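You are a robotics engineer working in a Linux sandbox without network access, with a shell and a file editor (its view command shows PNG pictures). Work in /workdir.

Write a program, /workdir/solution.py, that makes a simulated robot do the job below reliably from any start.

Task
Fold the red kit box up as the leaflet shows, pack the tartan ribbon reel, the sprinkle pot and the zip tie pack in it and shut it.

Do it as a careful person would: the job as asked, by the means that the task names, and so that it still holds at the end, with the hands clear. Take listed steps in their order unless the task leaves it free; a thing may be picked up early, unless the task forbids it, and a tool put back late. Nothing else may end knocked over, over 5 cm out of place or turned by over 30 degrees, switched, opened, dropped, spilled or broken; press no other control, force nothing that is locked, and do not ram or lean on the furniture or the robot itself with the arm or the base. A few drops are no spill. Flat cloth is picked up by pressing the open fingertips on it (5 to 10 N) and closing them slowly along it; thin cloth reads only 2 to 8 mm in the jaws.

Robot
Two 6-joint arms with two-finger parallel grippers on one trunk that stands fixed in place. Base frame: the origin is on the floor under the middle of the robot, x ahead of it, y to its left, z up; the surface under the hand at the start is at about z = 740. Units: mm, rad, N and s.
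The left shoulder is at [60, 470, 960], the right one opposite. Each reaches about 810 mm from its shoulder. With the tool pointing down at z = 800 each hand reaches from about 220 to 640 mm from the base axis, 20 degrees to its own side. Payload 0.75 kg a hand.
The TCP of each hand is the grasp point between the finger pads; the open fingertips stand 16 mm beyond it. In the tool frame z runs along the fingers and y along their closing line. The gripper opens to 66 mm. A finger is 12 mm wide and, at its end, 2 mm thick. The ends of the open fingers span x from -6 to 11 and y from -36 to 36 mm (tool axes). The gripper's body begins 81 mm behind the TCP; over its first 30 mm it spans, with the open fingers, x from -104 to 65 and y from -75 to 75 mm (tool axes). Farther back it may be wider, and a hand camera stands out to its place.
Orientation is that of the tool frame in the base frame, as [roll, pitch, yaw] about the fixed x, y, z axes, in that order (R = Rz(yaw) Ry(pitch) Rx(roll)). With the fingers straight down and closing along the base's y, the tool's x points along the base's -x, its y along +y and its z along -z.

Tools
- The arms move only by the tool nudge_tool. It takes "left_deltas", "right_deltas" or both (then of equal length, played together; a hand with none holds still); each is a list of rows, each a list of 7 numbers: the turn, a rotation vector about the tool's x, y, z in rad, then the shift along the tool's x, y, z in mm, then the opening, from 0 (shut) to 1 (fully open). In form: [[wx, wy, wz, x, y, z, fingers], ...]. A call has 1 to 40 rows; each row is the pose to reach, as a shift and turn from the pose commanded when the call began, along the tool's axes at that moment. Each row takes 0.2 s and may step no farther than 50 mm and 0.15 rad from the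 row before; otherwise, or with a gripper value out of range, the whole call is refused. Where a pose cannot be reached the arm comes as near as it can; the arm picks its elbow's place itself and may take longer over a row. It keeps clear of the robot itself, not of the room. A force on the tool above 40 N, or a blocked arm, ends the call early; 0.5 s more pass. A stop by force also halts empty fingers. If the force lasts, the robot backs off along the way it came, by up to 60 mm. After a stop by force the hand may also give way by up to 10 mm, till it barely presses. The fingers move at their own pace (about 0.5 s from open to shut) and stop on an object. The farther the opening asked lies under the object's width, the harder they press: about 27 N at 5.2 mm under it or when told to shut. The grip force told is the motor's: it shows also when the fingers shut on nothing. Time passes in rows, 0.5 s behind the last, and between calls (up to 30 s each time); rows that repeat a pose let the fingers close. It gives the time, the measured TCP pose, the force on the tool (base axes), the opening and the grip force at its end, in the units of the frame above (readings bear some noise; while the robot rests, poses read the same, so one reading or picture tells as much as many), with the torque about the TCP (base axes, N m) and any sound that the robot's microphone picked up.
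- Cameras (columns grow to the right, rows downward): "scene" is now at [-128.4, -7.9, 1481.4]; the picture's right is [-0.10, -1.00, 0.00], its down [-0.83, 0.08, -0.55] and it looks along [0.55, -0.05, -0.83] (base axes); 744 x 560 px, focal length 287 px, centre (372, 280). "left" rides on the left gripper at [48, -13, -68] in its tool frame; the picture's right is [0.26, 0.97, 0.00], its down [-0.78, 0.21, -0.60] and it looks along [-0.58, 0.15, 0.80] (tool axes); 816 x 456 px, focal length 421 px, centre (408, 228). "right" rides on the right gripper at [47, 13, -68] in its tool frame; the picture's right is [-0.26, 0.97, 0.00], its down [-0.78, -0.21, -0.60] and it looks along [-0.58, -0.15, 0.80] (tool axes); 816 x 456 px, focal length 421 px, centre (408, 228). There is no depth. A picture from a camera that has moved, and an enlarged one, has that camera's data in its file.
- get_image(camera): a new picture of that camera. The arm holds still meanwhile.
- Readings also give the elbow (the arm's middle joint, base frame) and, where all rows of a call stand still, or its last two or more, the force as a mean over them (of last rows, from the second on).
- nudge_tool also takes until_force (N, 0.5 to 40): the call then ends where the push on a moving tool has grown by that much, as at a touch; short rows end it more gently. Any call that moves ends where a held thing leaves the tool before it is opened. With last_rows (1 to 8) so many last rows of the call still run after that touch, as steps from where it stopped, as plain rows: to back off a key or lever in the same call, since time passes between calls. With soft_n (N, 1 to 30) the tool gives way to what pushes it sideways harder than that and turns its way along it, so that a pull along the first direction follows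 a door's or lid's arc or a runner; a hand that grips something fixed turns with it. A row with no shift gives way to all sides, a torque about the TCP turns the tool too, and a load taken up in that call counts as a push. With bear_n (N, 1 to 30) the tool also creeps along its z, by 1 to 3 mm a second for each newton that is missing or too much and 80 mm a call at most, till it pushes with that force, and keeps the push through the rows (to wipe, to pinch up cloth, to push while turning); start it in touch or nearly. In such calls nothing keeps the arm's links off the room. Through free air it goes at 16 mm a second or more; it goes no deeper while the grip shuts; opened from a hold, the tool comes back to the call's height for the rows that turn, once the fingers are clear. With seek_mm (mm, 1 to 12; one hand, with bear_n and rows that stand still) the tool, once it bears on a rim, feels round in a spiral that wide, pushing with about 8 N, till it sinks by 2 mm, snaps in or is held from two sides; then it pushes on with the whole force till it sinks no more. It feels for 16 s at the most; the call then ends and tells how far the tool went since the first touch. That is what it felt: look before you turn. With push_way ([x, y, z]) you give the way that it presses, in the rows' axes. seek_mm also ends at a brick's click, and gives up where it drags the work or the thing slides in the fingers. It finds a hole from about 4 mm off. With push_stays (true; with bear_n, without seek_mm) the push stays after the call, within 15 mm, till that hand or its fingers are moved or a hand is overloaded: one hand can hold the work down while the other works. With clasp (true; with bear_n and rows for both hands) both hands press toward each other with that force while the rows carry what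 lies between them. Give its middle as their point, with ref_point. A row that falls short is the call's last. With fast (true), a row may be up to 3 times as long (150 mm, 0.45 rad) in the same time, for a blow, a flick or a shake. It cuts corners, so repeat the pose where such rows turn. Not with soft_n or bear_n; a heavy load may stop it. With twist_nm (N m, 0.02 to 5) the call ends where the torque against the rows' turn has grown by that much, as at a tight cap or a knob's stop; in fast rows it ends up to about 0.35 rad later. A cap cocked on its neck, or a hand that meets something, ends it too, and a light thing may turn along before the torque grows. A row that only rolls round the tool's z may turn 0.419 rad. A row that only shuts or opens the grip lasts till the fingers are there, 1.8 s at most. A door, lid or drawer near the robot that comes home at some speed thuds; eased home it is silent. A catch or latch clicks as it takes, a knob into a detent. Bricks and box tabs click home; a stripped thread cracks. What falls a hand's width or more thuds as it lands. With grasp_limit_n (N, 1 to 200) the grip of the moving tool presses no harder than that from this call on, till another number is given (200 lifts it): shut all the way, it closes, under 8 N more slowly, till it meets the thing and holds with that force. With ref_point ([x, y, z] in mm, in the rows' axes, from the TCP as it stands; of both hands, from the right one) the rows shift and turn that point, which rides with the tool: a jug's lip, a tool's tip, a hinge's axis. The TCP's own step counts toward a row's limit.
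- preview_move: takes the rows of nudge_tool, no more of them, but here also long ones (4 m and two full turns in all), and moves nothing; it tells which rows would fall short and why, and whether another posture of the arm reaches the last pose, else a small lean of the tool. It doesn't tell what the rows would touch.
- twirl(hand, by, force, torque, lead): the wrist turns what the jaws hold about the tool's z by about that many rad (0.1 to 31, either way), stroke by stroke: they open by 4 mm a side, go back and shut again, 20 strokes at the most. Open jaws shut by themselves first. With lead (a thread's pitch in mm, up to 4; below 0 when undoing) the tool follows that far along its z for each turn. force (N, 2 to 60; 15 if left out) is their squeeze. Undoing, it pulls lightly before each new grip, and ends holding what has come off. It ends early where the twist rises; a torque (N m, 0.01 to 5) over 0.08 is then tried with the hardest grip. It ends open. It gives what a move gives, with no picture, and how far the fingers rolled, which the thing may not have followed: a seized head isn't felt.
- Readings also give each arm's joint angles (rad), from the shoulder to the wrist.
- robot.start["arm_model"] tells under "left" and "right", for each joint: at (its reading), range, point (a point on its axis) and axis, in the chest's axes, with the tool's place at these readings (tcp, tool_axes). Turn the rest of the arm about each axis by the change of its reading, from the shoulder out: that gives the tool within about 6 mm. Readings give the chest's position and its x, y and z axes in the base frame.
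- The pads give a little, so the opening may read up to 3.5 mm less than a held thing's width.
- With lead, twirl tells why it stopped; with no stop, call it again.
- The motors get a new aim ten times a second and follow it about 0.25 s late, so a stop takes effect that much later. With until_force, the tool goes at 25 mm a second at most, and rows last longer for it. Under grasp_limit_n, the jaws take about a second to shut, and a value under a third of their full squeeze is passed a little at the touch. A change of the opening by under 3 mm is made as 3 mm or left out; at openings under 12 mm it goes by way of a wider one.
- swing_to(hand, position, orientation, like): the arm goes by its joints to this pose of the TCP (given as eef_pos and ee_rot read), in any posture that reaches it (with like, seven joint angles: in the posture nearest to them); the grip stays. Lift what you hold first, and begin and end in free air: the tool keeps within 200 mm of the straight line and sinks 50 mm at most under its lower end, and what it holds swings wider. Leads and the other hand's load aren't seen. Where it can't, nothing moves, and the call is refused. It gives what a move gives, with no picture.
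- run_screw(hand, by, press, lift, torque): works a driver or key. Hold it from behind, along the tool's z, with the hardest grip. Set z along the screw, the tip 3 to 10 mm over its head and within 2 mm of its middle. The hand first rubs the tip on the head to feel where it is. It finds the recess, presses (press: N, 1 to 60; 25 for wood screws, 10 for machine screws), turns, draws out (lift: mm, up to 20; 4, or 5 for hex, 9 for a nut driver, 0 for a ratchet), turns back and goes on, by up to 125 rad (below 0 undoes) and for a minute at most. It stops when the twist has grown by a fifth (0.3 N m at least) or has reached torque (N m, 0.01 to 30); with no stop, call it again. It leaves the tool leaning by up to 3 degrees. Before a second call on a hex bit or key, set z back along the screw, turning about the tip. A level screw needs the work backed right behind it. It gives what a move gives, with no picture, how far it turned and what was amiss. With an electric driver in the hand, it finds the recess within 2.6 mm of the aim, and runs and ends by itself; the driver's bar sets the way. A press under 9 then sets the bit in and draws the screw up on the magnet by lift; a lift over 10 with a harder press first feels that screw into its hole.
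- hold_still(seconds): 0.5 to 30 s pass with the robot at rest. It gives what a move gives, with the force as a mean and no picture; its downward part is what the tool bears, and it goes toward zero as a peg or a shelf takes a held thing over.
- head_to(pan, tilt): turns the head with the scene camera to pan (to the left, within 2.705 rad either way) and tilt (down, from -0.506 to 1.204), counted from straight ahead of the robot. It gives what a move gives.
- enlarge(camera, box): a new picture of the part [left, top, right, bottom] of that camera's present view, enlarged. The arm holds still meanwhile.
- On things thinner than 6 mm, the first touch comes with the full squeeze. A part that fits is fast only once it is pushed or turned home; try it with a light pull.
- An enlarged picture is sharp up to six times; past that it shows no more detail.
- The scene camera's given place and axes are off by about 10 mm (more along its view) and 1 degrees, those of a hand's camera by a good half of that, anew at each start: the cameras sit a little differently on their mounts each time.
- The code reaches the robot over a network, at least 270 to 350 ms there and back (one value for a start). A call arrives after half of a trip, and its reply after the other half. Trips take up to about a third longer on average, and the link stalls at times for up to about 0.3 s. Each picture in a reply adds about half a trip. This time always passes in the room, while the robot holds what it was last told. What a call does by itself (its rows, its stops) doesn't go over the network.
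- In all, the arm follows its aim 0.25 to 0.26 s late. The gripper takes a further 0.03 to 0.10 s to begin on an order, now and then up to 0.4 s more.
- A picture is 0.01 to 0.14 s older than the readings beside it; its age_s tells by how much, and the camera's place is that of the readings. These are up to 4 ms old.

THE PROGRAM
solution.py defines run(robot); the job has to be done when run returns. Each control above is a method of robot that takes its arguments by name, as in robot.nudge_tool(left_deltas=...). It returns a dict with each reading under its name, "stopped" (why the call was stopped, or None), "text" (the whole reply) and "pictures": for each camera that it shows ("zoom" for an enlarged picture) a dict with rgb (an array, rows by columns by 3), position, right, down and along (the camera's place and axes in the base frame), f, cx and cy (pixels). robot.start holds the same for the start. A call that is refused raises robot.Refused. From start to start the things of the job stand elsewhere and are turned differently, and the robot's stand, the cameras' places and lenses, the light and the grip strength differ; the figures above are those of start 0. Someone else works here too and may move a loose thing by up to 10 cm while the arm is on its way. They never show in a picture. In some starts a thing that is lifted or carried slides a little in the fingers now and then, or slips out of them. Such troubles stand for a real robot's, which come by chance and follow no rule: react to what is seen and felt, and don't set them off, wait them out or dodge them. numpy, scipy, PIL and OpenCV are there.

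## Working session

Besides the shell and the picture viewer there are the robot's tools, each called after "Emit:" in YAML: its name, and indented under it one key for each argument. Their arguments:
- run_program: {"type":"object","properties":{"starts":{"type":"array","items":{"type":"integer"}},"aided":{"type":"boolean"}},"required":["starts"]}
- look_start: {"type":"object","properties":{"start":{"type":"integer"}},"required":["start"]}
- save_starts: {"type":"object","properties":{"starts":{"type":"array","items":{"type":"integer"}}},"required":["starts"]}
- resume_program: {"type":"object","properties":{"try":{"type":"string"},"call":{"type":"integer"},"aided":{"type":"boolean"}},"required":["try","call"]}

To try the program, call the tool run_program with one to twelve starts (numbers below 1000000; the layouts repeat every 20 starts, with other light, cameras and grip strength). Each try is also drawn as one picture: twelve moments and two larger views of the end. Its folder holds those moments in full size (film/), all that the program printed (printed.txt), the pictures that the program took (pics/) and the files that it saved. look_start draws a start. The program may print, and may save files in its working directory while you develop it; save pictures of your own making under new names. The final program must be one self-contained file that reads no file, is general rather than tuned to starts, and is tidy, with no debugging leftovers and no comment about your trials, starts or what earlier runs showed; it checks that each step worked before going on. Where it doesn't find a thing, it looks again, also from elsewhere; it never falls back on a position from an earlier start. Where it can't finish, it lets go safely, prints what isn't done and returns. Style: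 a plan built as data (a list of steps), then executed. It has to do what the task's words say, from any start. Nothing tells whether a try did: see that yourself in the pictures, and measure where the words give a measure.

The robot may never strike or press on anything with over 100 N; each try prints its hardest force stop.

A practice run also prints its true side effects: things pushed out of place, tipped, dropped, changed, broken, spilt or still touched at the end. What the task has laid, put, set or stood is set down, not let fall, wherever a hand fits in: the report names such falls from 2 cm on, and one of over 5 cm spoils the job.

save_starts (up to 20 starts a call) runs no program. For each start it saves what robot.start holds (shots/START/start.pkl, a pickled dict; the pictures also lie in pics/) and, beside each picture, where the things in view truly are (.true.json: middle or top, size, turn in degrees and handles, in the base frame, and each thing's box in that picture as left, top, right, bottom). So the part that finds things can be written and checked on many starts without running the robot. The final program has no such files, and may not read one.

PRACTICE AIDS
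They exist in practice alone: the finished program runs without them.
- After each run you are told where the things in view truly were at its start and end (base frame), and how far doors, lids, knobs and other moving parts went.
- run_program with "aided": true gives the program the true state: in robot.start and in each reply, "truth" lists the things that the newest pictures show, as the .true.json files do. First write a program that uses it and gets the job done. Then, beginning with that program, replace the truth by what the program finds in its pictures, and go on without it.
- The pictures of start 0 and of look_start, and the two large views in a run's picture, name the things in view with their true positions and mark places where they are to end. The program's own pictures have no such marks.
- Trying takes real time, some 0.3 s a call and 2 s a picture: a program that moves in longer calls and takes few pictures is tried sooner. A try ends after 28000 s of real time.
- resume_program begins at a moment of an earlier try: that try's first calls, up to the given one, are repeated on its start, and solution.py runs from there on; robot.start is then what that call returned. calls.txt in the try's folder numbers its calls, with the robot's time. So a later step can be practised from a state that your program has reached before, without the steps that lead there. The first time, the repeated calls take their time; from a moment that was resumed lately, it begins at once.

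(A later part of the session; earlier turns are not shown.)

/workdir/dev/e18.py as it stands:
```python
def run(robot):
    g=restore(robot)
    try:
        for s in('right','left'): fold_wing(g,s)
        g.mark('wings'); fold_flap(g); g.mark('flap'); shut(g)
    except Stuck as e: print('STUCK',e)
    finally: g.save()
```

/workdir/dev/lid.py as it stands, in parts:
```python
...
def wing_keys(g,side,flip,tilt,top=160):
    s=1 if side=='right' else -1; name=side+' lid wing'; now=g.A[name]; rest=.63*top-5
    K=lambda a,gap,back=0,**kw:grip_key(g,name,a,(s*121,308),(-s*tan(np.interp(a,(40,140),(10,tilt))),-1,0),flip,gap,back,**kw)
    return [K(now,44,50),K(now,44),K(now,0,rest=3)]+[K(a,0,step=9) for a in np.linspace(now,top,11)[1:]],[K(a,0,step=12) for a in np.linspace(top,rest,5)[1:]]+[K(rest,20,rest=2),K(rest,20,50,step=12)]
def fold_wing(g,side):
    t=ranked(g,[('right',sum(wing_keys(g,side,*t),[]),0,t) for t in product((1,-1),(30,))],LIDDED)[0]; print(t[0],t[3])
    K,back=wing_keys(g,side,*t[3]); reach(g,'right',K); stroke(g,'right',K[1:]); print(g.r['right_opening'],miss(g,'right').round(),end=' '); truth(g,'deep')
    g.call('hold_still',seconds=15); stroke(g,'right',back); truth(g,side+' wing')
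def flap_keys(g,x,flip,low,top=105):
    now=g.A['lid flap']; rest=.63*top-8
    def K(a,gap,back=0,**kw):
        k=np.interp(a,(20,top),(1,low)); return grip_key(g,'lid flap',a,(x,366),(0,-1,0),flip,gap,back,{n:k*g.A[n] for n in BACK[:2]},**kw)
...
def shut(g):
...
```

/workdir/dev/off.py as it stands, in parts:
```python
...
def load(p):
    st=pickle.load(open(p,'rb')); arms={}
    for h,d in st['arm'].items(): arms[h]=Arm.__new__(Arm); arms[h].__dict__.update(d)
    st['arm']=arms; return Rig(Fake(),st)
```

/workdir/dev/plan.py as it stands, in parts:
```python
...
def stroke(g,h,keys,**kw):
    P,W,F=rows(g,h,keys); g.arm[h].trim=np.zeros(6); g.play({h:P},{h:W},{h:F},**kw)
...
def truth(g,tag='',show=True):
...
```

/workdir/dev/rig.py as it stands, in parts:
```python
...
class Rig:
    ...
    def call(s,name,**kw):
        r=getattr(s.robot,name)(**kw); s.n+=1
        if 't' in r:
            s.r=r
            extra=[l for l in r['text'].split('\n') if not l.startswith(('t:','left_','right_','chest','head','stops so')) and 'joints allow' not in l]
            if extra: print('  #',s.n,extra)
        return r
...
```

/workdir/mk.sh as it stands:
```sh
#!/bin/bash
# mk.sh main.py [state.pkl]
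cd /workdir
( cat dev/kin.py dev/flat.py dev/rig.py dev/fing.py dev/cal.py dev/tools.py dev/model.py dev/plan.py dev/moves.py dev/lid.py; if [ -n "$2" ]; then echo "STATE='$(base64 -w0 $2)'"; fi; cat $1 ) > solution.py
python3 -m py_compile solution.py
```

```bash
cd /workdir && ./mk.sh dev/e18.py runs/061_start14/state_raised.pkl && cat dev/plan.py dev/model.py
```

```text
from collections import namedtuple
from itertools import product
TABLE=740.0
Key=namedtuple('Key','T gap push step rest')
OTHER={'left':'right','right':'left'}
def key(R,p,off,gap,push=(0,0,0),step=6,rest=0):
    """Tool pose in the box frame that has the tool point off at p."""
    return Key(pose(R,np.array(p,float)-R@np.array(off,float)),gap,np.array(push,float),step,rest)
def tip(gap,side=0): return np.array([2.1,side*gap/2,15.6])
def shoulder(h): return np.array([60,-470*SIGN[h],960.])
def room_gap(g,h,T,w,skip=(),A=None):
    """Least distance of the hand from the platform, the things on the table and the raised panels."""
    P=apply(T,hand_points(h,w))
    d=[box_distance(P,(-400,-700,0),(176,700,833)).min(),P[24:,2].min()-TABLE]
    d+=[box_distance(apply(inv(F),P),lo,hi).min() for F,lo,hi in g.things.values()]
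    Q=apply(inv(g.B),P)
    for name,F in frames(A or g.A).items():
        O=np.array(PANELS[name][3])
        if name not in skip and apply(F,np.c_[O,np.full(len(O),3)])[:,2].max()>8:
            d.append(box_distance(apply(inv(F),Q),[*O.min(0),0],[*O.max(0),3]).min())
    return min(d)
def strain(h,q):
    """How awkward a posture is; infinite where it is of no use."""
    if q is None or margin(q)<0.1 or q[2]<0.5 or q[4]<0.25: return np.inf
    return (max(0,1.2-q[2])/0.35)**2+(max(0,0.55-q[4])/0.2)**2+(max(0,0.35-margin(q))/0.2)**2+(max(0,abs(q[3])-0.8)/0.6)**2
def rate(g,h,keys,skip=(),least=4):
    cost=0; spheres=[]; last=None; gap=np.inf
    for k in keys[::max(1,len(keys)//7)]+keys[-1:]:
        T=g.B@k.T; q=ik(h,T); cost=max(cost,strain(h,q))
        if cost==np.inf or(last is not None and np.abs(q-last)[[3,5]].max()>2): return np.inf,None
        gap=min(gap,room_gap(g,h,T,k.gap,skip))
        if gap<least: return np.inf,None
        spheres.append(arm_spheres(h,q,k.gap)); last=q
    return cost+(max(0,16-gap)/6)**2,np.concatenate(spheres)
def ranked(g,options,skip=(),least=4,count=40):
    out=[]
    for h,keys,cost,tag in options:
        c,S=rate(g,h,keys,skip,least)
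        if c<np.inf: out.append((c+cost,h,keys,tag,S))
    return sorted(out,key=lambda o:o[0])[:count]
def apart(A,B):
    gap=sphere_gap(A,B); return np.inf if gap<6 else(max(0,35-gap)/12)**2
def best_pair(work,holds,extra=lambda w,h:0):
    best=(np.inf,None,None)
    for w,h in product(work,holds):
        c=w[0]+h[0]
        if w[1]!=h[1] and c<best[0]:
            c+=extra(w[3],h[3])
            if c<best[0]: c+=apart(w[4],h[4])
            if c<best[0]: best=(c,w,h)
    if best[1] is None: raise Stuck('no posture for the two hands')
    print('  pair %.1f'%best[0],*['%s %.1f %s'%(o[1][0],o[0],short(o[3])) for o in best[1:]],'gap',round(sphere_gap(best[1][4],best[2][4])))
    return best[1],best[2]
def joint_path(h,qa,qb):
    n=int(max(np.abs(qa-qb).max()/0.11,steps(fk(h,qa),fk(h,qb),38,0.125)))+1
    return [fk(h,qa+(qb-qa)*k/n) for k in range(1,n+1)]
def lifted(T,dz): return pose(T[:3,:3],T[:3,3]+dz*UP)
def route(g,h,T,w):
    """A free way to T: up, across by the joints, down."""
    a=g.arm[h]; o=g.arm[OTHER[h]]; other=arm_spheres(o.h,o.q+o.offs,66*o.grip); G=a.goal()
    def free(P,room=14): return all(room_gap(g,h,X,w)>room and sphere_gap(arm_spheres(h,ik(h,X),w),other)>8 for X in P[:-1])
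    for via in([],[SIDE[h]],[PARK[h]]):
        for z in(0,810,840,870,910,960,1020,1080):
            ends=[raised(G,max(z,G[2,3]))]+[raised(V,max(z,V[2,3])) for V in via]+[raised(T,max(z,T[2,3]))]; Q=[ik(h,E) for E in ends]
            if any(margin(q)<0.06 or q[2]<0.3 for q in Q) or(z==0 and min(G[2,3],T[2,3])<810): continue
            P=[X for qa,qb in zip(Q,Q[1:]) for X in joint_path(h,qa,qb)]
            if free(P): return fill(G,ends[0],25,.1)+P+fill(ends[-1],T,22,.1)
    raise Stuck(f'no free way for the {h} hand')
SIDE={'left':pose(DOWN,[340,260,960]),'right':pose(DOWN,[340,-380,960])}
def go(g,h,T,gap,rest=0):
    a=g.arm[h]
    if np.abs(a.solve(T)-a.q-a.offs).max()<0.06: return stroke(g,h,[Key(inv(g.B)@T,gap,np.zeros(3),8,0)])
    P=route(g,h,T,max(gap,66*a.grip))+[T]*rest
    g.play({h:P},{h:[a.grip]*2+[gap/66]},{h:np.zeros(3)})
def rows(g,h,keys):
    a=g.arm[h]; P=[]; W=[]; F=[]; T=a.goal(); w=66*a.grip; f=a.push
    for k in keys:
        E=g.B@k.T; e=g.B[:3,:3]@k.push; n=max(steps(T,E,k.step,k.step/90),int(np.linalg.norm(e-f)/6+.99))
        for t in np.minimum(np.arange(1,n+1+k.rest)/n,1): P.append(between(T,E,t)); W.append((w+(k.gap-w)*t)/66); F.append(f+(e-f)*t)
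        T,w,f=E,k.gap,e
    return P,W,F
def stroke(g,h,keys,**kw):
    P,W,F=rows(g,h,keys); g.arm[h].trim=np.zeros(6); g.play({h:P},{h:W},{h:F},**kw)
def together(g,K,**kw):
    R={h:rows(g,h,keys) for h,keys in K.items()}; n=max(len(r[0]) for r in R.values())
    R={h:[[v[int(np.ceil((k+1)*len(v)/n))-1] for k in range(n)] for v in r] for h,r in R.items()}
    g.play(*[{h:r[i] for h,r in R.items()} for i in range(3)],**kw)
def miss(g,h,off=(2.1,0,15.6)): return g.B[:3,:3].T@(apply(g.arm[h].goal(),off)-apply(g.where(h),off))
def settle(g,h,tol=1.5,tries=3,most=.05):
    """Leans on the joints until the hand is where it is meant to be."""
    a=g.arm[h]
    for _ in range(tries):
        print('   miss',miss(g,h).round(1),g.r[h+'_opening'],g.r[h+'_grasp_force'])
        if np.linalg.norm(miss(g,h))<tol: break
        a.trim=np.clip(getattr(a,'trim',0)+a.q+a.offs-a.solve(g.where(h),a.q),-most,most); g.play({h:[a.goal()]*2})
def reach(g,h,keys): go(g,h,g.B@keys[0].T,keys[0].gap)
def leaning(lean,toward,flip):
    """Tool orientation leaning back toward a bearing in the box frame, closing across the lean."""
    d=np.array([np.cos(np.radians(toward)),np.sin(np.radians(toward)),0]); return frame(-d*tan(lean)-UP,flip*np.cross(UP,d))
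def hold_keys(R,p,gap,force):
    low=(R@np.array([[-2.84,7.06],[0,0],[15.6,15.6]]))[2].argmin(); off=[(-2.84,7.06)[low],0,15.6]
    return [key(R,[*p,22],off,gap),key(R,[*p,4],off,gap),key(R,[*p,3],off,gap,(0,0,-force))]
def holds(g,hands,spots,force,gap=60,count=60):
    out=[]
    for h,p in product(hands,spots):
        d=(inv(g.B)@[*shoulder(h),1])[:2]-p; home=np.degrees(np.arctan2(d[1],d[0]))
        out+=[(h,hold_keys(leaning(lean,home+swing,flip),p,gap,force),(lean/45)**2,(p,lean,swing,flip)) for lean,swing,flip in product((12,24,34,44),(-45,-20,0,25),(1,-1))]
    return ranked(g,out,count=count*len(spots))
def make_way(g,h,work):
    """Takes hand h off where it stands in the way of the other hand's work."""
    a=g.arm[h]
    if sphere_gap(arm_spheres(h,a.q+a.offs,66*a.grip),work[4])<30: go(g,h,SIDE[h],66*a.grip)
def press(g,hold):
    make_way(g,OTHER[hold[1]],hold)
    h,keys=hold[1:3]; reach(g,h,keys); stroke(g,h,keys[1:]); print('   held',g.r[h+'_wrist_force'])
def let_go(g,h,dz=25):
    a=g.arm[h]; T=inv(g.B)@a.goal(); z=np.zeros(3)
    stroke(g,h,[Key(T,66*a.grip,z,6,0),Key(lifted(T,dz),66*a.grip,z,12,0)])
def truth(g,tag='',show=True):
    g.zoom((g.B@[0,40,0,1])[:3],290,tag); T={t['name'][12:]:t for t in g.log[-1]['truth'] if t['name'].startswith('red kit box')}
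    for n,t in T.items():
        if 'now' in t: g.A[n]=t['now']
    F=frames(g.A); X=np.array([apply(F[n],[*PANELS[n][1],1.5]) if 'wing' not in n and 'ear' not in n else None for n in T if n in FLAT and 'wing' not in n and 'ear' not in n]+[[0,0,1.5]]*('' in T))
    Y=np.array([T[n]['pivot'] for n in T if n in FLAT and 'wing' not in n and 'ear' not in n]+([T['']['centre']] if '' in T else []))
    x=np.r_[g.B[:2,3],np.arctan2(g.B[1,0],g.B[0,0])]
    if len(X)>1: x=least_squares(lambda x:(apply(boxpose(x),X)-Y)[:,:2].ravel(),x).x; g.B=boxpose(x)
    if show: print(tag,x[:2].round(),round(np.degrees(x[2])%360,1),' '.join(''.join(w[0] for w in n.split())+('=' if n in T else '?')+str(round(a)) for n,a in g.A.items() if abs(a-g.__dict__.setdefault('shown',{}).get(n,0))>1.5)); g.shown.update({n:a for n,a in g.A.items() if abs(a-g.shown.get(n,0))>1.5})
def cheat_things(g,leaf,tray):
    g.things={'leaflet':(pose(rz(np.radians(leaf[2]-270))@ry(np.radians(20)),[leaf[0]-118,leaf[1],TABLE]),(0,-215,-5),(60,215,285)),
              'tray':(pose(rz(np.radians(tray[2])),[tray[0],tray[1],TABLE]),(-140,-80,0),(140,80,12)),
              'items':(pose(rz(np.radians(tray[2])),[tray[0],tray[1],TABLE]),(-118,-56,0),(118,56,31))}
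def short(t): return '('+','.join(short(v) for v in t)+')' if isinstance(t,(tuple,list,np.ndarray)) else t if isinstance(t,str) else '%g'%round(float(t),1)
UP=np.array([0,0,1.])
def both(half): return half+[(-x,y) for x,y in half[::-1]]
PANELS={'base':(None,(0,0),(0,1),both([(96.4,-101.7),(96.4,101.7)])),
 'front wall':('base',(0,-101.7),(0,-1),both([(97.5,-152.6),(97.5,-101.7)])),
 'wall top':('front wall',(0,-152.6),(0,-1),both([(93,-159.5),(93,-152.6)])),
 'inner wall':('wall top',(0,-159.5),(0,-1),both([(90.3,-207.5),(93,-159.5)])),
 'back wall':('base',(0,101.7),(0,1),both([(96,101.7),(96,152.7)])),
 'lid':('back wall',(0,152.7),(0,1),both([(92,152.7),(92,346)])),
 'lid flap':('lid',(0,346),(0,1),both([(86.5,346),(75.5,389)]))}
for name,s in(('right',1),('left',-1)):
    flip=lambda P:[(s*x,y) for x,y in P][::s]
    PANELS[name+' side']=('base',(s*96.4,0),(s,0),flip([(96.4,-98.3),(146.6,-98.3),(146.6,98.3),(96.4,98.3)]))
    PANELS[name+' front ear']=(name+' side',(s*121,-98.3),(0,-1),flip([(99.4,-157.3),(134.5,-157.3),(144.3,-138),(144.3,-98.3),(99.4,-98.3)]))
    PANELS[name+' back ear']=(name+' side',(s*121,98.3),(0,1),flip([(99.4,98.3),(144.5,98.3),(144.5,137),(135,156.3),(99.4,156.3)]))
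    PANELS[name+' lid wing']=('lid',(s*92,250),(s,0),flip([(92,158.5),(100,160),(109,166),(117.5,176),(126,189.5),(134.5,206),(134.5,322.5),(92,338.5)]))
def turn(axis,deg): return Rot.from_rotvec(np.radians(deg)*np.array(axis,float)).as_matrix()
def frames(A):
    """Pose of each panel in the box frame, for hinge angles A in degrees."""
    F={}
    for name,(parent,c,u,_) in PANELS.items():
        if parent is None: F[name]=np.eye(4); continue
        R=turn(np.cross([*u,0],UP),A[name]); c=np.array([*c,1.5]); F[name]=F[parent]@pose(R,c-R@c)
    return F
def apply(T,P): return np.asarray(P,float)@T[:3,:3].T+T[:3,3]
FLAT={n:0.0 for n in PANELS if n!='base'}
def box_distance(P,lo,hi):
    d=np.maximum(np.array(lo)-P,P-np.array(hi)); return np.linalg.norm(np.maximum(d,0),axis=-1)+np.minimum(d.max(-1),0)
def hand_points(h,w):
    """Outline points of the hand in the tool frame; the first 16 are near the fingertips."""
    P=[(x,s*(w/2+y),15.6-d) for d in(0,10,22,36,50,66,86) for s in(1,-1) for x in(-2.84-.365*min(d,70),7.06+.194*d) for y in(.1*d,1.75+.46*min(d,62))]
    P+=[(x,y,z) for x in(-25,25) for y in np.linspace(-75,75,7) for z in(-76,-102)]
    P+=[(x,13*SIGN[h]+y,z) for x,z in((38,-62),(65,-82),(60,-110)) for y in(-22,22)]
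    P+=[(x,y,z) for x in(-104,-65) for y in(-30,30) for z in(-90,-135)]
    return np.array(P,float)
def arm_spheres(h,q,w):
    T,o,_=fk(h,q,True)
    S=[(0,s*(w/2+y),z,r) for s in(1,-1) for y,z,r in((2,8,8),(7,-12,14),(13,-35,21),(17,-60,27))]
    S+=[(0,y,-88,28) for y in(-55,-28,0,28,55)]+[(48,13*SIGN[h],-84,30),(-48,0,-112,32),(-80,0,-112,32),(0,0,-125,42),(0,0,-165,42),(0,0,-205,48)]
    S=np.array(S,float); fore=o[3]+np.array([.15,.35,.55,.75,1])[:,None]*(o[2]-o[3])
    return np.r_[np.c_[apply(T,S[:,:3]),S[:,3]],np.c_[fore,[45]*5]]
def sphere_gap(A,B):
    return (np.linalg.norm(A[:,None,:3]-B[None,:,:3],axis=-1)-A[:,None,3]-B[None,:,3]).min()
```

Emit:
resume_program:
  try: "061_start14"
  call: 249
  aided: true

```text
start 14: the program ran to its end; ended at 818 s after 13 calls; force stops 0; side effects: kit box left dust is still touched; picture: runs/062_start14/film.png
truly, at the start (base frame, mm): red kit box middle [374.0, -83.0, 741.0], turned -180.0 degrees; tartan ribbon reel middle [309.0, 228.0, 756.0], turned -92.0 degrees; red kit box inside top [374.0, -85.0, 743.0], turned -180.0 degrees; sprinkle pot middle [394.0, 225.0, 757.0], turned -92.0 degrees; zip tie pack middle [479.0, 222.0, 754.0], turned -92.0 degrees; towel middle [480.0, 433.0, 761.0], its own corners [[614.0, 447.0, 742.0], [541.0, 495.0, 741.0], [345.0, 369.0, 763.0], [471.0, 448.0, 783.0]], 21% lying open; trims tray middle [399.0, 225.0, 746.0], turned -92.0 degrees; red kit box front wall middle [373.0, 44.0, 741.0], turned to -0.0 degrees (shut 90.0, open 0.0); red kit box right side middle [252.0, -84.0, 741.0], turned to 0.0 degrees (shut 90.0, open 0.0); red kit box wall top middle [373.0, 73.0, 741.0], turned to -0.0 degrees (shut 90.0, open 0.0);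 red kit box right front ear middle [251.0, 44.0, 741.0], turned to -0.0 degrees (shut 90.0, open 0.0); red kit box left side middle [496.0, -83.0, 741.0], turned to 0.0 degrees (shut 90.0, open 0.0); red kit box inner wall middle [373.0, 101.0, 741.0], turned to 0.0 degrees (shut 90.0, open 0.0); red kit box back wall middle [375.0, -211.0, 741.0], turned to -0.0 degrees (shut 90.0, open 0.0); red kit box left front ear middle [495.0, 45.0, 741.0], turned to -0.0 degrees (shut 90.0, open 0.0); red kit box right back ear middle [253.0, -211.0, 741.0], turned to 0.0 degrees (shut 90.0, open 0.0)
truly, at the end (base frame, mm): red kit box middle [381.0, -90.0, 742.0], turned -179.0 degrees; tartan ribbon reel middle [309.0, 228.0, 756.0], turned -92.0 degrees; red kit box inside top [381.0, -91.0, 743.0], turned -179.0 degrees; sprinkle pot middle [394.0, 225.0, 757.0], turned -92.0 degrees; zip tie pack middle [479.0, 222.0, 754.0], turned -92.0 degrees; red kit box inner wall middle [380.0, 5.0, 769.0], turned to 97.6 degrees (shut 90.0, open 0.0); red kit box front wall middle [380.0, 12.0, 768.0], turned to 89.5 degrees (shut 90.0, open 0.0); red kit box wall top middle [380.0, 9.0, 794.0], turned to 81.5 degrees (shut 90.0, open 0.0); red kit box left lid wing middle [460.0, -297.0, 839.0], turned to 143.7 degrees (shut 90.0, open 0.0); red kit box lid flap middle [385.0, -386.0, 912.0], turned to -17.1 degrees (shut 90.0, open 0.0); red kit box right front ear middle [313.0, 8.0, 768.0], turned to 89.6 degrees (shut 90.0, open 0.0); red kit box left side middle [478.0, -89.0, 768.0], turned to 90.9 degrees (shut 90.0, open 0.0); red kit box lid middle [384.0, -304.0, 829.0], turned to 31.0 degrees (shut 90.0, open 0.0); red kit box right side middle [285.0, -91.0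, 768.0], turned to 90.0 degrees (shut 90.0, open 0.0); red kit box left back ear middle [450.0, -189.0, 767.0], turned to 86.1 degrees (shut 90.0, open 0.0); red kit box right back ear middle [315.0, -190.0, 767.0], turned to 87.3 degrees (shut 90.0, open 0.0)
truly, parts that move: red kit box front wall turns from 90 (shut) to 0 (open) degrees: -0 at the start, -0 to 90.5 on the way, 89.5 at the end; red kit box right side turns from 90 (shut) to 0 (open) degrees: 0 at the start, 0 to 154.7 on the way, 90 at the end; red kit box wall top turns from 90 (shut) to 0 (open) degrees: -0 at the start, -0.2 to 97.4 on the way, 81.5 at the end; red kit box right front ear turns from 90 (shut) to 0 (open) degrees: -0 at the start, -58.7 to 144.3 on the way, 89.6 at the end; red kit box left side turns from 90 (shut) to 0 (open) degrees: 0 at the start, 0 to 160.6 on the way, 90.9 at the end; red kit box inner wall turns from 90 (shut) to 0 (open) degrees: 0 at the start, -0.1 to 110.9 on the way, 97.6 at the end; red kit box back wall turns from 90 (shut) to 0 (open) degrees: -0 at the start, -0 to 76.5 on the way, 30.9 at the end; red kit box left front ear turns from 90 (shut) to 0 (open) degrees: -0 at the start, -77.7 to 150.4 on the way, 89.6 at the end
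0.09109325790798668 (1, 30)
3.4 [-4. -5.  3.] deep [381. -90.] 180.4 l=14 lf=-36 rlw=150
right wing [381. -90.] 180.8 lf=-18 rlw=90
0.596521076615617 (-1, 30)
3.2 [ 1. -4.  3.] deep [381. -90.] 180.7 l=7 lf=-36 llw=150
  # 262 ['stopped in row 6 (right hand): the arm was blocked; the commanded pose is now the measured one']
STUCK halted
```

```bash
cd /workdir && tail -n 16 runs/062_start14/calls.txt | cut -c1-260 && cat dev/rig.py
```

```text
247 742.3 s enlarge
248 748.7 s nudge_tool
249 749.0 s enlarge
250 751.9 s nudge_tool
251 761.4 s nudge_tool
252 762.6 s nudge_tool
253 763.0 s enlarge
254 779.0 s hold_still
255 784.0 s nudge_tool
256 784.4 s enlarge
257 788.7 s nudge_tool
258 798.2 s nudge_tool
259 799.5 s nudge_tool
260 799.9 s enlarge
261 815.9 s hold_still
262 817.9 s nudge_tool
import pickle,base64,re
np.set_printoptions(suppress=True,linewidth=200)
def inv(T):
    o=np.eye(4); o[:3,:3]=T[:3,:3].T; o[:3,3]=-T[:3,:3].T@T[:3,3]; return o
DOWN=np.diag([-1.,1,-1])
def rotvec(R): return Rot.from_matrix(R).as_rotvec()
def orient(yaw=0,lean=0,toward=0):
    t=np.radians(toward)
    return Rot.from_rotvec(np.radians(lean)*np.array([np.sin(t),-np.cos(t),0])).as_matrix()@rz(np.radians(yaw))@DOWN
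def between(A,B,t): return pose(A[:3,:3]@Rot.from_rotvec(rotvec(A[:3,:3].T@B[:3,:3])*t).as_matrix(),A[:3,3]+(B[:3,3]-A[:3,3])*t)
def steps(A,B,step,turn): return int(max(1,np.ceil(np.linalg.norm(B[:3,3]-A[:3,3])/step-1e-6),np.ceil(np.linalg.norm(rotvec(A[:3,:3].T@B[:3,:3]))/turn)))
def fill(A,B,step,turn):
    n=steps(A,B,step,turn); return [between(A,B,k/n) for k in range(1,n+1)]
def project(p,X):
    d=np.asarray(X)-p['position']; z=d@p['along']
    return np.stack([p['cx']+p['f']*(d@p['right'])/z,p['cy']+p['f']*(d@p['down'])/z],-1)
def weight(h,q):
    T,o,a=fk(h,q,True); lev=lambda c,j:(a[j,1]*(c[0]-o[j,0])-a[j,0]*(c[1]-o[j,1]))*9.81e-3
    C=[(0.9,o[2],2),(0.55,o[3],4),(0.9,T[:3,3]-110*T[:3,2]-8*T[:3,0],6)]
    return np.array([sum(m*lev(c,j) for m,c,n in C if j<n) for j in range(6)])
SAG=np.array([0,2.85,1.5,9,5,0])*1e-3; BAND=np.array([3,12.5,8,3,5,3.3])*1e-3; BANDL=np.array([0,1.,0,0,0,0])*1e-3
STIFF=np.array([150,265,227,100,150,30.])
class Stuck(Exception): pass
class Arm:
    def __init__(s,h,r):
        s.h=h; s.cmd=read_pose(r,h); s.q=ik(h,s.cmd); s.way=np.zeros(6); s.grip=1.0; s.push=np.zeros(3); s.trim=np.zeros(6)
        s.offs=np.zeros(6); s.tool=np.eye(4); s.mount0=inv(s.cmd)@cam_pose(r['pictures'][h]); s.mount=s.mount0.copy()
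    def goal(s): return fk(s.h,s.q+s.offs)@s.tool
    def solve(s,T,near=None): return ik(s.h,T@inv(s.tool),near)
    def command(s,q,push=None):
        s.way=np.clip(s.way+(q-s.q)/0.0015,-1,1); s.q=q; t=weight(s.h,q)
        if push is not None: s.push=np.array(push,float)
        return fk(s.h,q+getattr(s,'trim',0)-SAG*t+s.way*(BAND+BANDL*np.abs(t))+jac(s.h,q,(2,0,15))[:3].T@s.push/STIFF)
class Rig:
    def __init__(s,robot,state=None):
        s.robot=robot; s.r=robot.start; s.log=[]; s.n=0
        if state: s.__dict__.update(state); return
        s.arm={h:Arm(h,s.r) for h in SIGN}; s.scene0={k:v for k,v in s.r['pictures']['scene'].items() if k!='rgb'}
    def mark(s,name):
        st={k:v for k,v in s.__dict__.items() if k not in('robot','r','log')}; st['arm']={h:a.__dict__ for h,a in s.arm.items()}
        pickle.dump(st,open(f'state_{name}.pkl','wb')); print('MARK',name,s.n)
    def call(s,name,**kw):
        r=getattr(s.robot,name)(**kw); s.n+=1
        if 't' in r:
            s.r=r
            extra=[l for l in r['text'].split('\n') if not l.startswith(('t:','left_','right_','chest','head','stops so')) and 'joints allow' not in l]
            if extra: print('  #',s.n,extra)
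        return r
    def where(s,h):
        a=s.arm[h]; q=ik(h,read_pose(s.r,h),q6(s.r,h)); q=q6(s.r,h) if q is None else q
        return fk(h,q+a.offs)@a.tool
    def swing(s,h,T):
        a=s.arm[h]; q=a.solve(T)-a.offs; C=a.command(q)
        s.call('swing_to',hand=h,position=[float(v) for v in C[:3,3]],orientation=[float(v) for v in Rot.from_matrix(C[:3,:3]).as_euler('xyz')],like=[float(v) for v in np.insert(q,2,0)]); a.cmd=C
    def play(s,paths,grips={},pushes={},**kw):
        n=max(len(P) for P in paths.values()); C={}; G={}
        for h,P in paths.items():
            a=s.arm[h]; qs=[]; q=a.q+a.offs
            for T in P:
                q=a.solve(T,q)
                if margin(q)<0.03: raise ValueError(f'no way {h} {T[:3,3]} {q}')
                qs.append(q-a.offs)
            F=np.array(pushes.get(h,a.push),float); F=F if F.ndim>1 else np.tile(F,(len(qs),1))
            C[h]=[a.command(q,f) for q,f in zip(qs,F)]; C[h]+=[C[h][-1]]*(n-len(P))
            g=grips.get(h,a.grip); G[h]=list(g)+[g[-1]]*(n-len(g)) if np.ndim(g) else [g]*n; a.grip=G[h][-1]
        todo=[{h:(C[h][k],G[h][k]) for h in C} for k in range(n)]; stops=0
        while todo:
            last={h:s.arm[h].cmd for h in C}; args={h+'_deltas':[] for h in C}; sent=[]
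            while todo and len(sent)<40:
                m=max(steps(last[h],todo[0][h][0],48,0.145) for h in C)
                row=todo.pop(0) if m==1 else {h:(between(last[h],T,1/m),w) for h,(T,w) in todo[0].items()}; sent.append(row)
                for h,(T,w) in row.items():
                    D=inv(s.arm[h].cmd)@T; last[h]=T; args[h+'_deltas'].append([*map(float,rotvec(D[:3,:3])),*map(float,D[:3,3]),float(w)])
            r=s.call('nudge_tool',**args,**kw)
            for h in C: s.arm[h].cmd=read_pose(r,h) if 'is now the measured one' in r['text'] else last[h]
            if r['stopped'] and 'left the tool' in r['text'] and stops<6:
                stops+=1; todo=sent[int(re.search(r'in row (\d+)',r['text']).group(1))-1:]+todo
            elif r['stopped'] or 'out of reach' in r['text']:
                for h in C: a=s.arm[h]; a.q=a.solve(s.where(h),a.q)-a.offs; a.push=np.zeros(3)
                raise Stuck('halted')
    def path(s,h,Ts,step=20,turn=0.1):
        P=[]; A=s.arm[h].goal()
        for T in Ts: P+=fill(A,T,step,turn); A=T
        return P
    def move(s,h,Ts,grip=None,step=20,turn=0.1,hold=0,push=None,**kw):
        if not isinstance(Ts,list): Ts=[Ts]
        s.play({h:s.path(h,Ts,step,turn)+[Ts[-1]]*hold},{} if grip is None else {h:grip},{} if push is None else {h:push},**kw)
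    def jpath(s,h,T):
        a=s.arm[h].q+s.arm[h].offs; b=ik(h,T); assert margin(b)>0.03,b
        n=int(np.ceil(max(np.abs(b-a).max()/0.11,np.linalg.norm(T[:3,3]-fk(h,a)[:3,3])/38,steps(fk(h,a),T,38,0.125))))
        return [fk(h,a+(b-a)*k/n) for k in range(1,n+1)]
    def jmove(s,h,T,grip=None,hold=0): s.play({h:s.jpath(h,T)+[T]*hold},{} if grip is None else {h:grip})
    def shot(s,cam,tag='',box=None):
        r=s.call('get_image',camera=cam) if box is None else s.call('enlarge',camera=cam,box=[int(v) for v in box])
        p=list(r['pictures'].values())[0]
        s.log.append(dict(tag=tag,cam=cam,box=box,pic=p,r={k:v for k,v in s.r.items() if k not in('pictures','text')},truth=r.get('truth'),n=s.n))
        return p
    def zoom(s,X,half,tag=''):
        c=project(s.scene0,X); half=half*s.scene0['f']/np.linalg.norm(X-s.scene0['position'])
        c=np.clip(c,[half,half*.75],[744-half,560-half*.75])
        return s.shot('scene',tag,[c[0]-half,c[1]-half*.75,c[0]+half,c[1]+half*.75])
    def save(s): pickle.dump(s.log,open('log.pkl','wb'))
def restore(robot):
    st=pickle.loads(base64.b64decode(STATE)); arms={}
    for h,d in st['arm'].items(): arms[h]=Arm.__new__(Arm); arms[h].__dict__.update(d)
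    st['arm']=arms; return Rig(robot,st)
```

View /workdir/runs/062_start14/film.png

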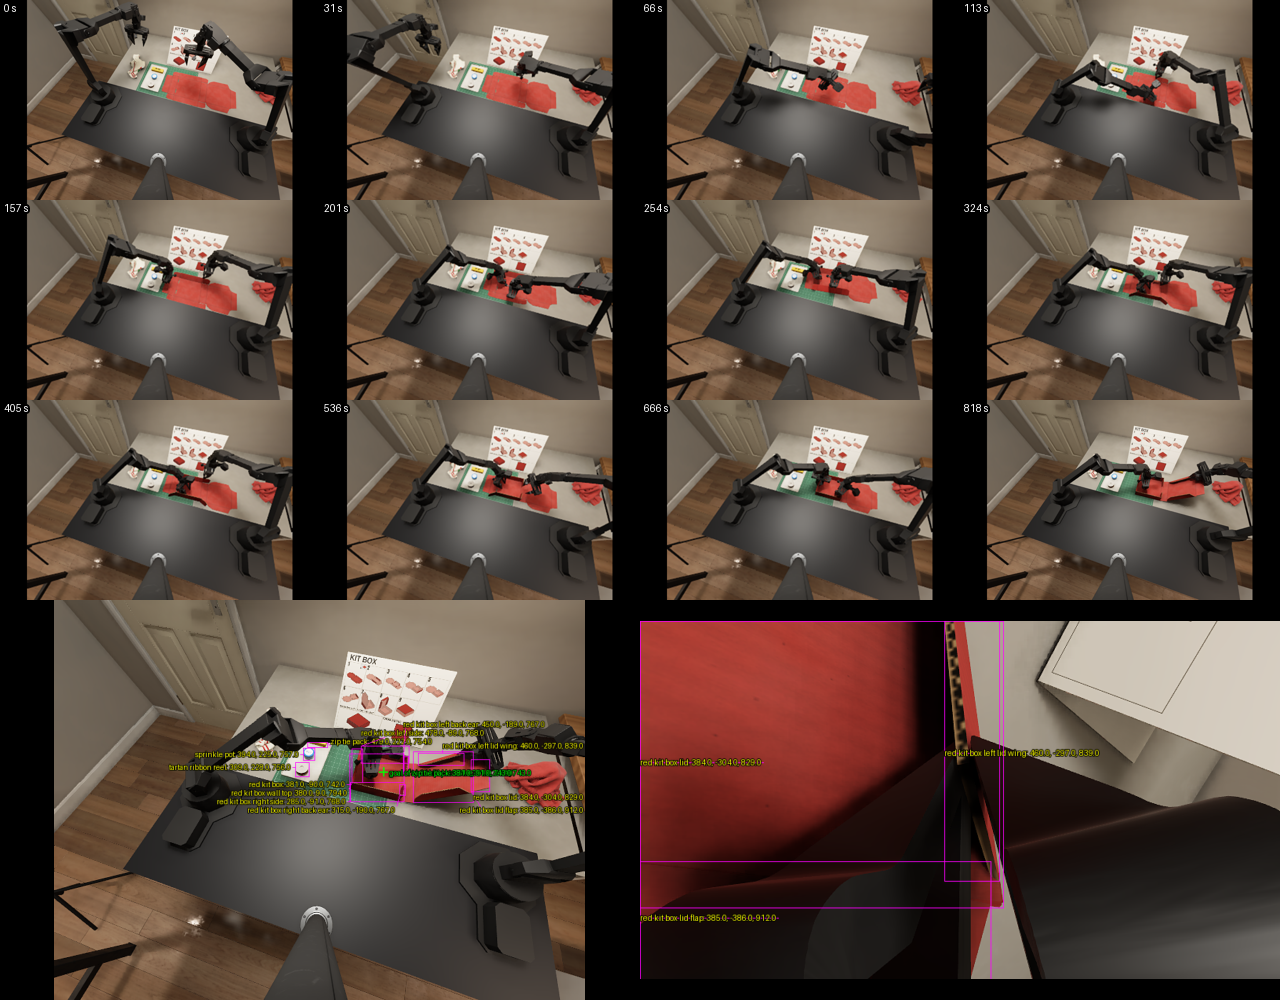

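```bash
cd /workdir && ls runs/062_start14 runs/062_start14/pics | tail -30; cat runs/062_start14/printed.txt | tail; cat dev/mont.py; python3 - <<'E'
import pickle
L=pickle.load(open('runs/062_start14/log.pkl','rb'))
for e in L: print(e['tag'],e['n'],{k:v for k,v in e['r'].items() if k.startswith('right')})
E
python3 dev/mont.py runs/062_start14 "[0,1,2]" 3 640
```

```text
runs/062_start14:
calls.txt
film
film.png
log.pkl
pics
printed.txt
solution.py

runs/062_start14/pics:
294_zoom.json
294_zoom.png
298_zoom.json
298_zoom.png
302_zoom.json
302_zoom.png
306_zoom.json
306_zoom.png
0.09109325790798668 (1, 30)
3.4 [-4. -5.  3.] deep [381. -90.] 180.4 l=14 lf=-36 rlw=150
right wing [381. -90.] 180.8 lf=-18 rlw=90
0.596521076615617 (-1, 30)
3.2 [ 1. -4.  3.] deep [381. -90.] 180.7 l=7 lf=-36 llw=150
  # 262 ['stopped in row 6 (right hand): the arm was blocked; the commanded pose is now the measured one']
STUCK halted
import sys,pickle,numpy as np,cv2
def montage(ims,cols,w,out,labels=None):
    ims=[cv2.resize(i,(w,int(round(i.shape[0]*w/i.shape[1]))),interpolation=cv2.INTER_AREA) for i in ims]
    h=max(i.shape[0] for i in ims); rows=(len(ims)+cols-1)//cols
    W=np.zeros((rows*h,cols*w,3),np.uint8)
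    for k,i in enumerate(ims):
        y,x=(k//cols)*h,(k%cols)*w; W[y:y+i.shape[0],x:x+w]=i
        if labels: cv2.putText(W,str(labels[k]),(x+3,y+14),0,0.45,(255,255,0),1,cv2.LINE_AA)
    cv2.imwrite(out,W[:,:,::-1])
if __name__=='__main__':
    L=pickle.load(open(sys.argv[1]+'/log.pkl','rb')); idx=eval(sys.argv[2]) if sys.argv[2]!='all' else range(len(L))
    montage([L[i]['pic']['rgb'] for i in idx],int(sys.argv[3]),int(sys.argv[4]),'pics/m.png',[f"{i} {L[i]['tag']}" for i in idx])
deep 253 {'right_eef_pos': [318.8, -342.3, 902.6], 'right_ee_rot': [-2.508, 0.197, 0.658], 'right_wrist_force': [-13.9, -5.7, 0.1], 'right_torque': [-0.56, -0.9, 0.79], 'right_opening': 3.4, 'right_grasp_force': 33.0, 'right_joint angles': [0.148, 0.209, 0.0, 2.007, 0.461, 1.435, 2.513], 'right_elbow': [179.0, -452.0, 1240.9], "right joints allow a turn about the tool's z of": [0.349, -5.585]}
right wing 256 {'right_eef_pos': [297.8, -340.2, 971.4], 'right_ee_rot': [-3.079, -0.305, 1.485], 'right_wrist_force': [-0.4, 0.6, -5.7], 'right_torque': [0.12, -0.23, -0.09], 'right_opening': 19.8, 'right_grasp_force': 0.0, 'right_joint angles': [0.274, -0.284, 0.0, 2.206, 0.333, 1.19, 1.801], 'right_elbow': [33.9, -477.0, 1264.9], "right joints allow a turn about the tool's z of": [1.222, -4.712]}
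deep 260 {'right_eef_pos': [445.7, -348.7, 893.5], 'right_ee_rot': [2.402, 0.112, 2.522], 'right_wrist_force': [0.0, -3.0, 3.7], 'right_torque': [-0.67, 0.73, -0.66], 'right_opening': 3.2, 'right_grasp_force': 32.9, 'right_joint angles': [0.072, 0.084, 0.0, 2.279, 1.234, 0.518, -0.389], 'right_elbow': [144.0, -464.0, 1254.1], "right joints allow a turn about the tool's z of": [3.491, -2.618]}
```

View /workdir/pics/m.png

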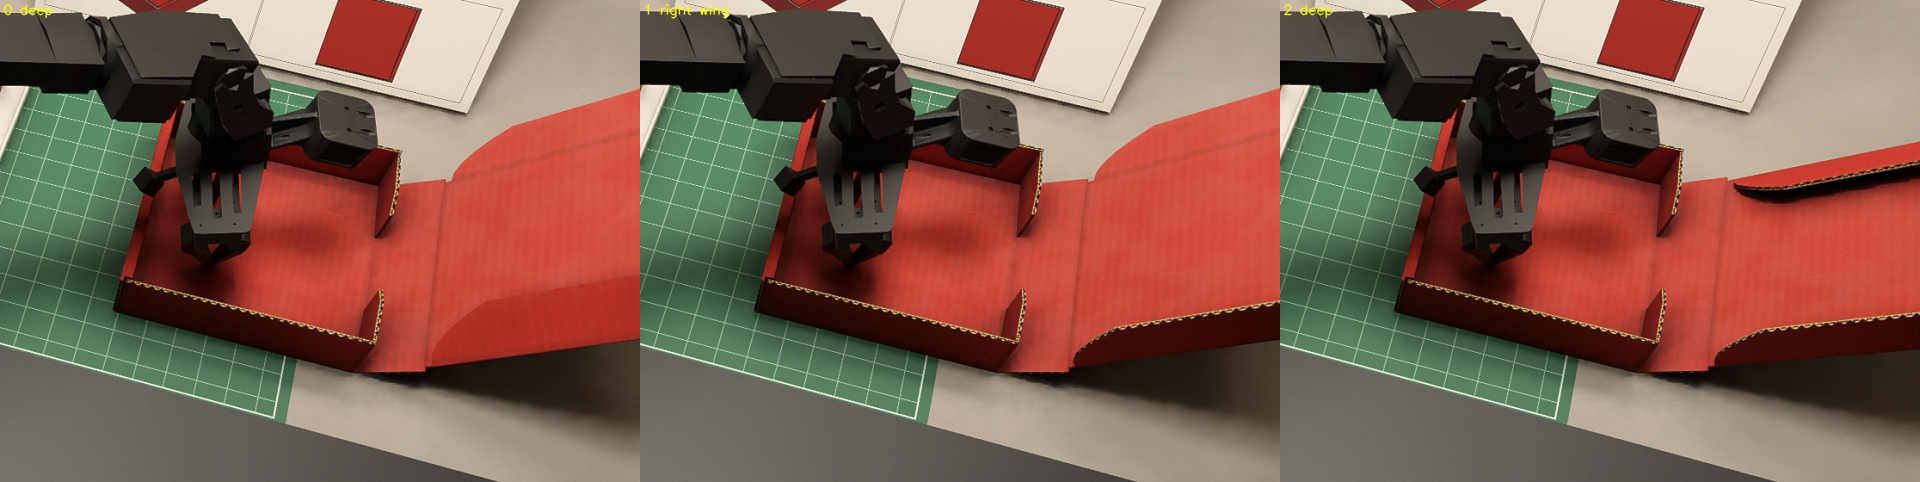

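```bash
cd /workdir && cat dev/kin.py && python3 - <<'E'
import re
s=open('dev/lid.py').read()
s=s.replace("[K(a,0,step=12) for a in np.linspace(top,rest,5)[1:]]+[K(rest,20,rest=2),K(rest,20,50,step=12)]","[K(a,0,step=8) for a in np.linspace(top,rest,5)[1:]]+[K(rest,20,rest=2),K(rest,20,50,step=12)]")
s=s.replace("g.call('hold_still',seconds=15); stroke(g,'right',back); truth(g,side+' wing')","""g.call('hold_still',seconds=15)
    for k in back[:3]:
        stroke(g,'right',[k]); print(g.r['right_joint angles'],(g.arm['right'].q).round(2),g.r['right_wrist_force'],g.r['right_torque'],end=' '); truth(g,'back')
    stroke(g,'right',back[3:]); truth(g,side+' wing')""")
open('dev/lid.py','w').write(s)
s=open('dev/e18.py').read()
s=s.replace("except Stuck as e: print('STUCK',e)","except Stuck as e: print('STUCK',e,{k:v for k,v in g.r.items() if 'joint a' in k or 'force' in k}); truth(g,'stuck')")
open('dev/e18.py','w').write(s)
E
./mk.sh dev/e18.py runs/061_start14/state_raised.pkl
```

```text
import numpy as np
from scipy.spatial.transform import Rotation as Rot
SIGN={'left':-1.0,'right':1.0}
LO=np.array([-3.054,-1.815,0.035,-3.054,-1.832,-3.054]); HI=np.array([3.054,1.221,3.106,3.054,2.199,3.054])
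TOOL=np.array([[0,0,1.],[0,1,0],[-1,0,0]])
def rx(a): c,s=np.cos(a),np.sin(a); return np.array([[1,0,0],[0,c,-s],[0,s,c]])
def ry(a): c,s=np.cos(a),np.sin(a); return np.array([[c,0,s],[0,1,0],[-s,0,c]])
def rz(a): c,s=np.cos(a),np.sin(a); return np.array([[c,-s,0],[s,c,0],[0,0,1]])
def pose(R,p):
    T=np.eye(4); T[:3,:3]=R; T[:3,3]=p; return T
def fk(hand,q,full=False):
    s=SIGN[hand]; o=np.array([60,-470*s,960.])
    R0=rz(s*q[0]); R1=R0@ry(q[1]); e=o+R1@[60,0,300.]
    R2=R1@ry(q[2]-np.pi/2); w=e+R2@[300,0,0.]
    R3=R2@rx(s*q[3]); R4=R3@ry(q[4]); R5=R4@rx(s*q[5])
    T=pose(R5@TOOL,w+R5@[200.,0,0])
    if full:
        return T,np.array([o,o,e,w,w,w]),np.array([[0,0,s],R0[:,1],R0[:,1],s*R2[:,0],R3[:,1],s*R4[:,0]])
    return T
def q6(r,hand): return np.array(r[hand+'_joint angles'])[[0,1,3,4,5,6]]
def read_pose(r,hand): return pose(Rot.from_euler('xyz',r[hand+'_ee_rot']).as_matrix(),r[hand+'_eef_pos'])
UPPER=np.hypot(60,300); BEND=np.arctan2(60,300)
def ik(hand,T,near=None):
    """Joint angles (elbow up) for a tool pose, or None when out of reach."""
    s=SIGN[hand]; d=T[:3,3]-200*T[:3,2]-[60,-470*s,960.]
    r=np.hypot(d[0],d[1]); D=np.linalg.norm(d)
    if D>UPPER+299: return None
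    t=np.pi/2-np.arctan2(d[2],r)-np.arccos(np.clip((UPPER**2+D*D-300**2)/(2*UPPER*D),-1,1))
    f=np.arctan2(UPPER*np.cos(t)-d[2],r-UPPER*np.sin(t))
    head=np.arctan2(d[1],d[0])
    M=(rz(head)@ry(f)).T@T[:3,:3]@TOOL.T
    b=np.arccos(np.clip(M[0,0],-1,1)); a=np.arctan2(M[1,0],-M[2,0]); c=np.arctan2(M[0,1],M[0,2])
    wrap=lambda v:(v+np.pi)%(2*np.pi)-np.pi
    qs=[np.array([s*head,t-BEND,f-t+BEND+np.pi/2,s*wrap(a+k*np.pi),b*(1-2*k),s*wrap(c+k*np.pi)]) for k in (0,1)]
    return qs[0] if near is None else min(qs,key=lambda q:np.abs(q-near).sum())
def margin(q): return -1 if q is None else min((q-LO).min(),(HI-q).min())
def jac(hand,q,off=(0,0,0)):
    T,o,a=fk(hand,q,True); p=(T@[*off,1])[:3]
    return np.r_[np.cross(a,p-o).T/1000,a.T]
```

Emit:
resume_program:
  try: "061_start14"
  call: 249
  aided: true

```text
start 14: the program ran to its end; ended at 917 s after 57 calls; force stops 0; side effects: none; picture: runs/063_start14/film.png
truly, at the start (base frame, mm): red kit box middle [374.0, -83.0, 741.0], turned -180.0 degrees; tartan ribbon reel middle [309.0, 228.0, 756.0], turned -92.0 degrees; red kit box inside top [374.0, -85.0, 743.0], turned -180.0 degrees; sprinkle pot middle [394.0, 225.0, 757.0], turned -92.0 degrees; zip tie pack middle [479.0, 222.0, 754.0], turned -92.0 degrees; towel middle [480.0, 433.0, 761.0], its own corners [[614.0, 447.0, 742.0], [541.0, 495.0, 741.0], [345.0, 369.0, 763.0], [471.0, 448.0, 783.0]], 21% lying open; trims tray middle [399.0, 225.0, 746.0], turned -92.0 degrees; red kit box front wall middle [373.0, 44.0, 741.0], turned to -0.0 degrees (shut 90.0, open 0.0); red kit box right side middle [252.0, -84.0, 741.0], turned to 0.0 degrees (shut 90.0, open 0.0); red kit box wall top middle [373.0,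 73.0, 741.0], turned to -0.0 degrees (shut 90.0, open 0.0); red kit box right front ear middle [251.0, 44.0, 741.0], turned to -0.0 degrees (shut 90.0, open 0.0); red kit box left side middle [496.0, -83.0, 741.0], turned to 0.0 degrees (shut 90.0, open 0.0); red kit box inner wall middle [373.0, 101.0, 741.0], turned to 0.0 degrees (shut 90.0, open 0.0); red kit box back wall middle [375.0, -211.0, 741.0], turned to -0.0 degrees (shut 90.0, open 0.0); red kit box left front ear middle [495.0, 45.0, 741.0], turned to -0.0 degrees (shut 90.0, open 0.0); red kit box right back ear middle [253.0, -211.0, 741.0], turned to 0.0 degrees (shut 90.0, open 0.0)
truly, at the end (base frame, mm): red kit box middle [383.0, -85.0, 741.0], turned -179.0 degrees; tartan ribbon reel middle [309.0, 228.0, 756.0], turned -92.0 degrees; red kit box inside top [383.0, -87.0, 743.0], turned -179.0 degrees; sprinkle pot middle [394.0, 225.0, 757.0], turned -92.0 degrees; zip tie pack middle [479.0, 222.0, 754.0], turned -92.0 degrees; red kit box wall top middle [380.0, 13.0, 793.0], turned to 81.8 degrees (shut 90.0, open 0.0); red kit box lid middle [383.0, -92.0, 789.0], turned to 94.3 degrees (shut 90.0, open 0.0); red kit box inner wall middle [380.0, 9.0, 768.0], turned to 97.4 degrees (shut 90.0, open 0.0); red kit box front wall middle [380.0, 17.0, 767.0], turned to 89.5 degrees (shut 90.0, open 0.0); red kit box lid flap middle [381.0, 5.0, 765.0], turned to 85.4 degrees (shut 90.0, open 0.0); red kit box back wall middle [386.0, -188.0, 767.0], turned to 87.6 degrees (shut 90.0, open 0.0); red kit box right front ear middle [313.0, 11.0, 767.0], turned to 89.6 degrees (shut 90.0, open 0.0); red kit box left back ear middle [453.0, -182.0, 767.0], turned to 89.5 degrees (shut 90.0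, open 0.0); red kit box right back ear middle [318.0, -185.0, 767.0], turned to 89.5 degrees (shut 90.0, open 0.0); red kit box left lid wing middle [475.0, -87.0, 769.0], turned to 89.8 degrees (shut 90.0, open 0.0); red kit box right lid wing middle [291.0, -92.0, 769.0], turned to 89.5 degrees (shut 90.0, open 0.0)
truly, parts that move: red kit box front wall turns from 90 (shut) to 0 (open) degrees: -0 at the start, -0 to 89.7 on the way, 89.5 at the end; red kit box right side turns from 90 (shut) to 0 (open) degrees: 0 at the start, 0 to 90 on the way, 90 at the end; red kit box wall top turns from 90 (shut) to 0 (open) degrees: -0 at the start, -0 to 81.8 on the way, 81.8 at the end; red kit box right front ear turns from 90 (shut) to 0 (open) degrees: -0 at the start, -0 to 89.6 on the way, 89.6 at the end; red kit box left side turns from 90 (shut) to 0 (open) degrees: 0 at the start, 0 to 91 on the way, 90.8 at the end; red kit box inner wall turns from 90 (shut) to 0 (open) degrees: 0 at the start, 0 to 97.6 on the way, 97.4 at the end; red kit box back wall turns from 90 (shut) to 0 (open) degrees: -0 at the start, -0 to 90.5 on the way, 87.6 at the end; red kit box left front ear turns from 90 (shut) to 0 (open) degrees: -0 at the start, -0 to 89.6 on the way, 89.6 at the end
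0.09109325790798668 (1, 30)
3.4 [-3. -4.  2.] deep [381. -89.] 180.4 l=12 lf=-37 rlw=150
[0.227, 0.133, 0.0, 2.025, 0.401, 1.365, 2.41] [0.23 0.14 2.02 0.4  1.37 2.42] [9.3, -0.3, 0.5] [-0.04, 0.42, 0.31] back [381. -90.] 180.8 l=16 lf=-19 rlw=143
[0.286, 0.037, 0.0, 2.091, 0.353, 1.258, 2.243] [0.28 0.04 2.09 0.36 1.25 2.25] [4.9, 1.0, -0.2] [-0.16, 0.47, 0.17] back [381. -90.] 180.8 rlw=128
[0.325, -0.075, 0.0, 2.192, 0.337, 1.122, 2.04] [ 0.32 -0.08  2.19  0.34  1.12  2.04] [4.2, -1.2, 1.3] [-0.26, 0.45, 0.07] back [381. -90.] 180.8 rlw=112
right wing [381. -91.] 180.8 rlw=90
0.4495988852456606 (-1, 30)
3.4 [ 1. -3.  0.] deep [381. -88.] 180.6 l=4 lf=-36 llw=150
[0.206, 0.061, 0.0, 2.157, 0.604, 0.515, 0.38] [0.21 0.06 2.16 0.62 0.5  0.49] [-11.7, -9.1, 2.9] [-0.33, 0.58, 1.88] back [381. -93.] 180.6 l=25 lf=-28 lbe=86
[0.213, 0.119, 0.0, 2.014, 0.422, 0.698, 0.932] [0.21 0.11 2.01 0.42 0.7  0.93] [-8.7, -0.1, -1.2] [0.21, -0.06, -0.04] back [381. -92.] 180.6 l=18 lf=-18 llw=127
[0.195, 0.201, 0.0, 1.864, 0.374, 0.897, 1.223] [0.2  0.2  1.86 0.38 0.9  1.22] [-11.9, -2.9, -1.6] [-0.18, -0.24, -0.24] back [381. -90.] 180.6 l=11 llw=110
left wing [381. -91.] 180.8 llw=90
MARK wings 275
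0.14106983789140165 (0, 1, 1)
1.9 [0. 2. 1.] deep [381. -92.] 180.7 l=15 lf=104
flap [381. -92.] 180.7 l=13 lf=54
MARK flap 280
0.14898570532280378 (0, 40, -90, 1)
   held [3.5, -2.6, 18.6]
1.1156221086423332 (0, 48, 90, 1)
[-0.  0.  1.] 6 [381. -68.] 180.7 l=28
[-1.  1.  2.] 9 [381. -91.] 180.6 bw=90 l=48 lbe=90
[-0.  1.  1.] 11 [381. -91.] 180.6 l=53
[-0. -1. -1.] 13 [381. -90.] 180.6 l=68
MARK ajar 292
[-0. -0.  2.] flap pushed [382. -89.] 181.2 lf=103
down [383. -85.] 181.6 l=78 lf=121
out [383. -85.] 181.7 bw=88 l=94 lf=85
pressed [383. -85.] 181.7 
end [383. -85.] 181.7
```

```bash
cd /workdir
python3 dev/mont.py runs/063_start14 "list(range(10,21))" 4 480
```

```text
(no output)
```

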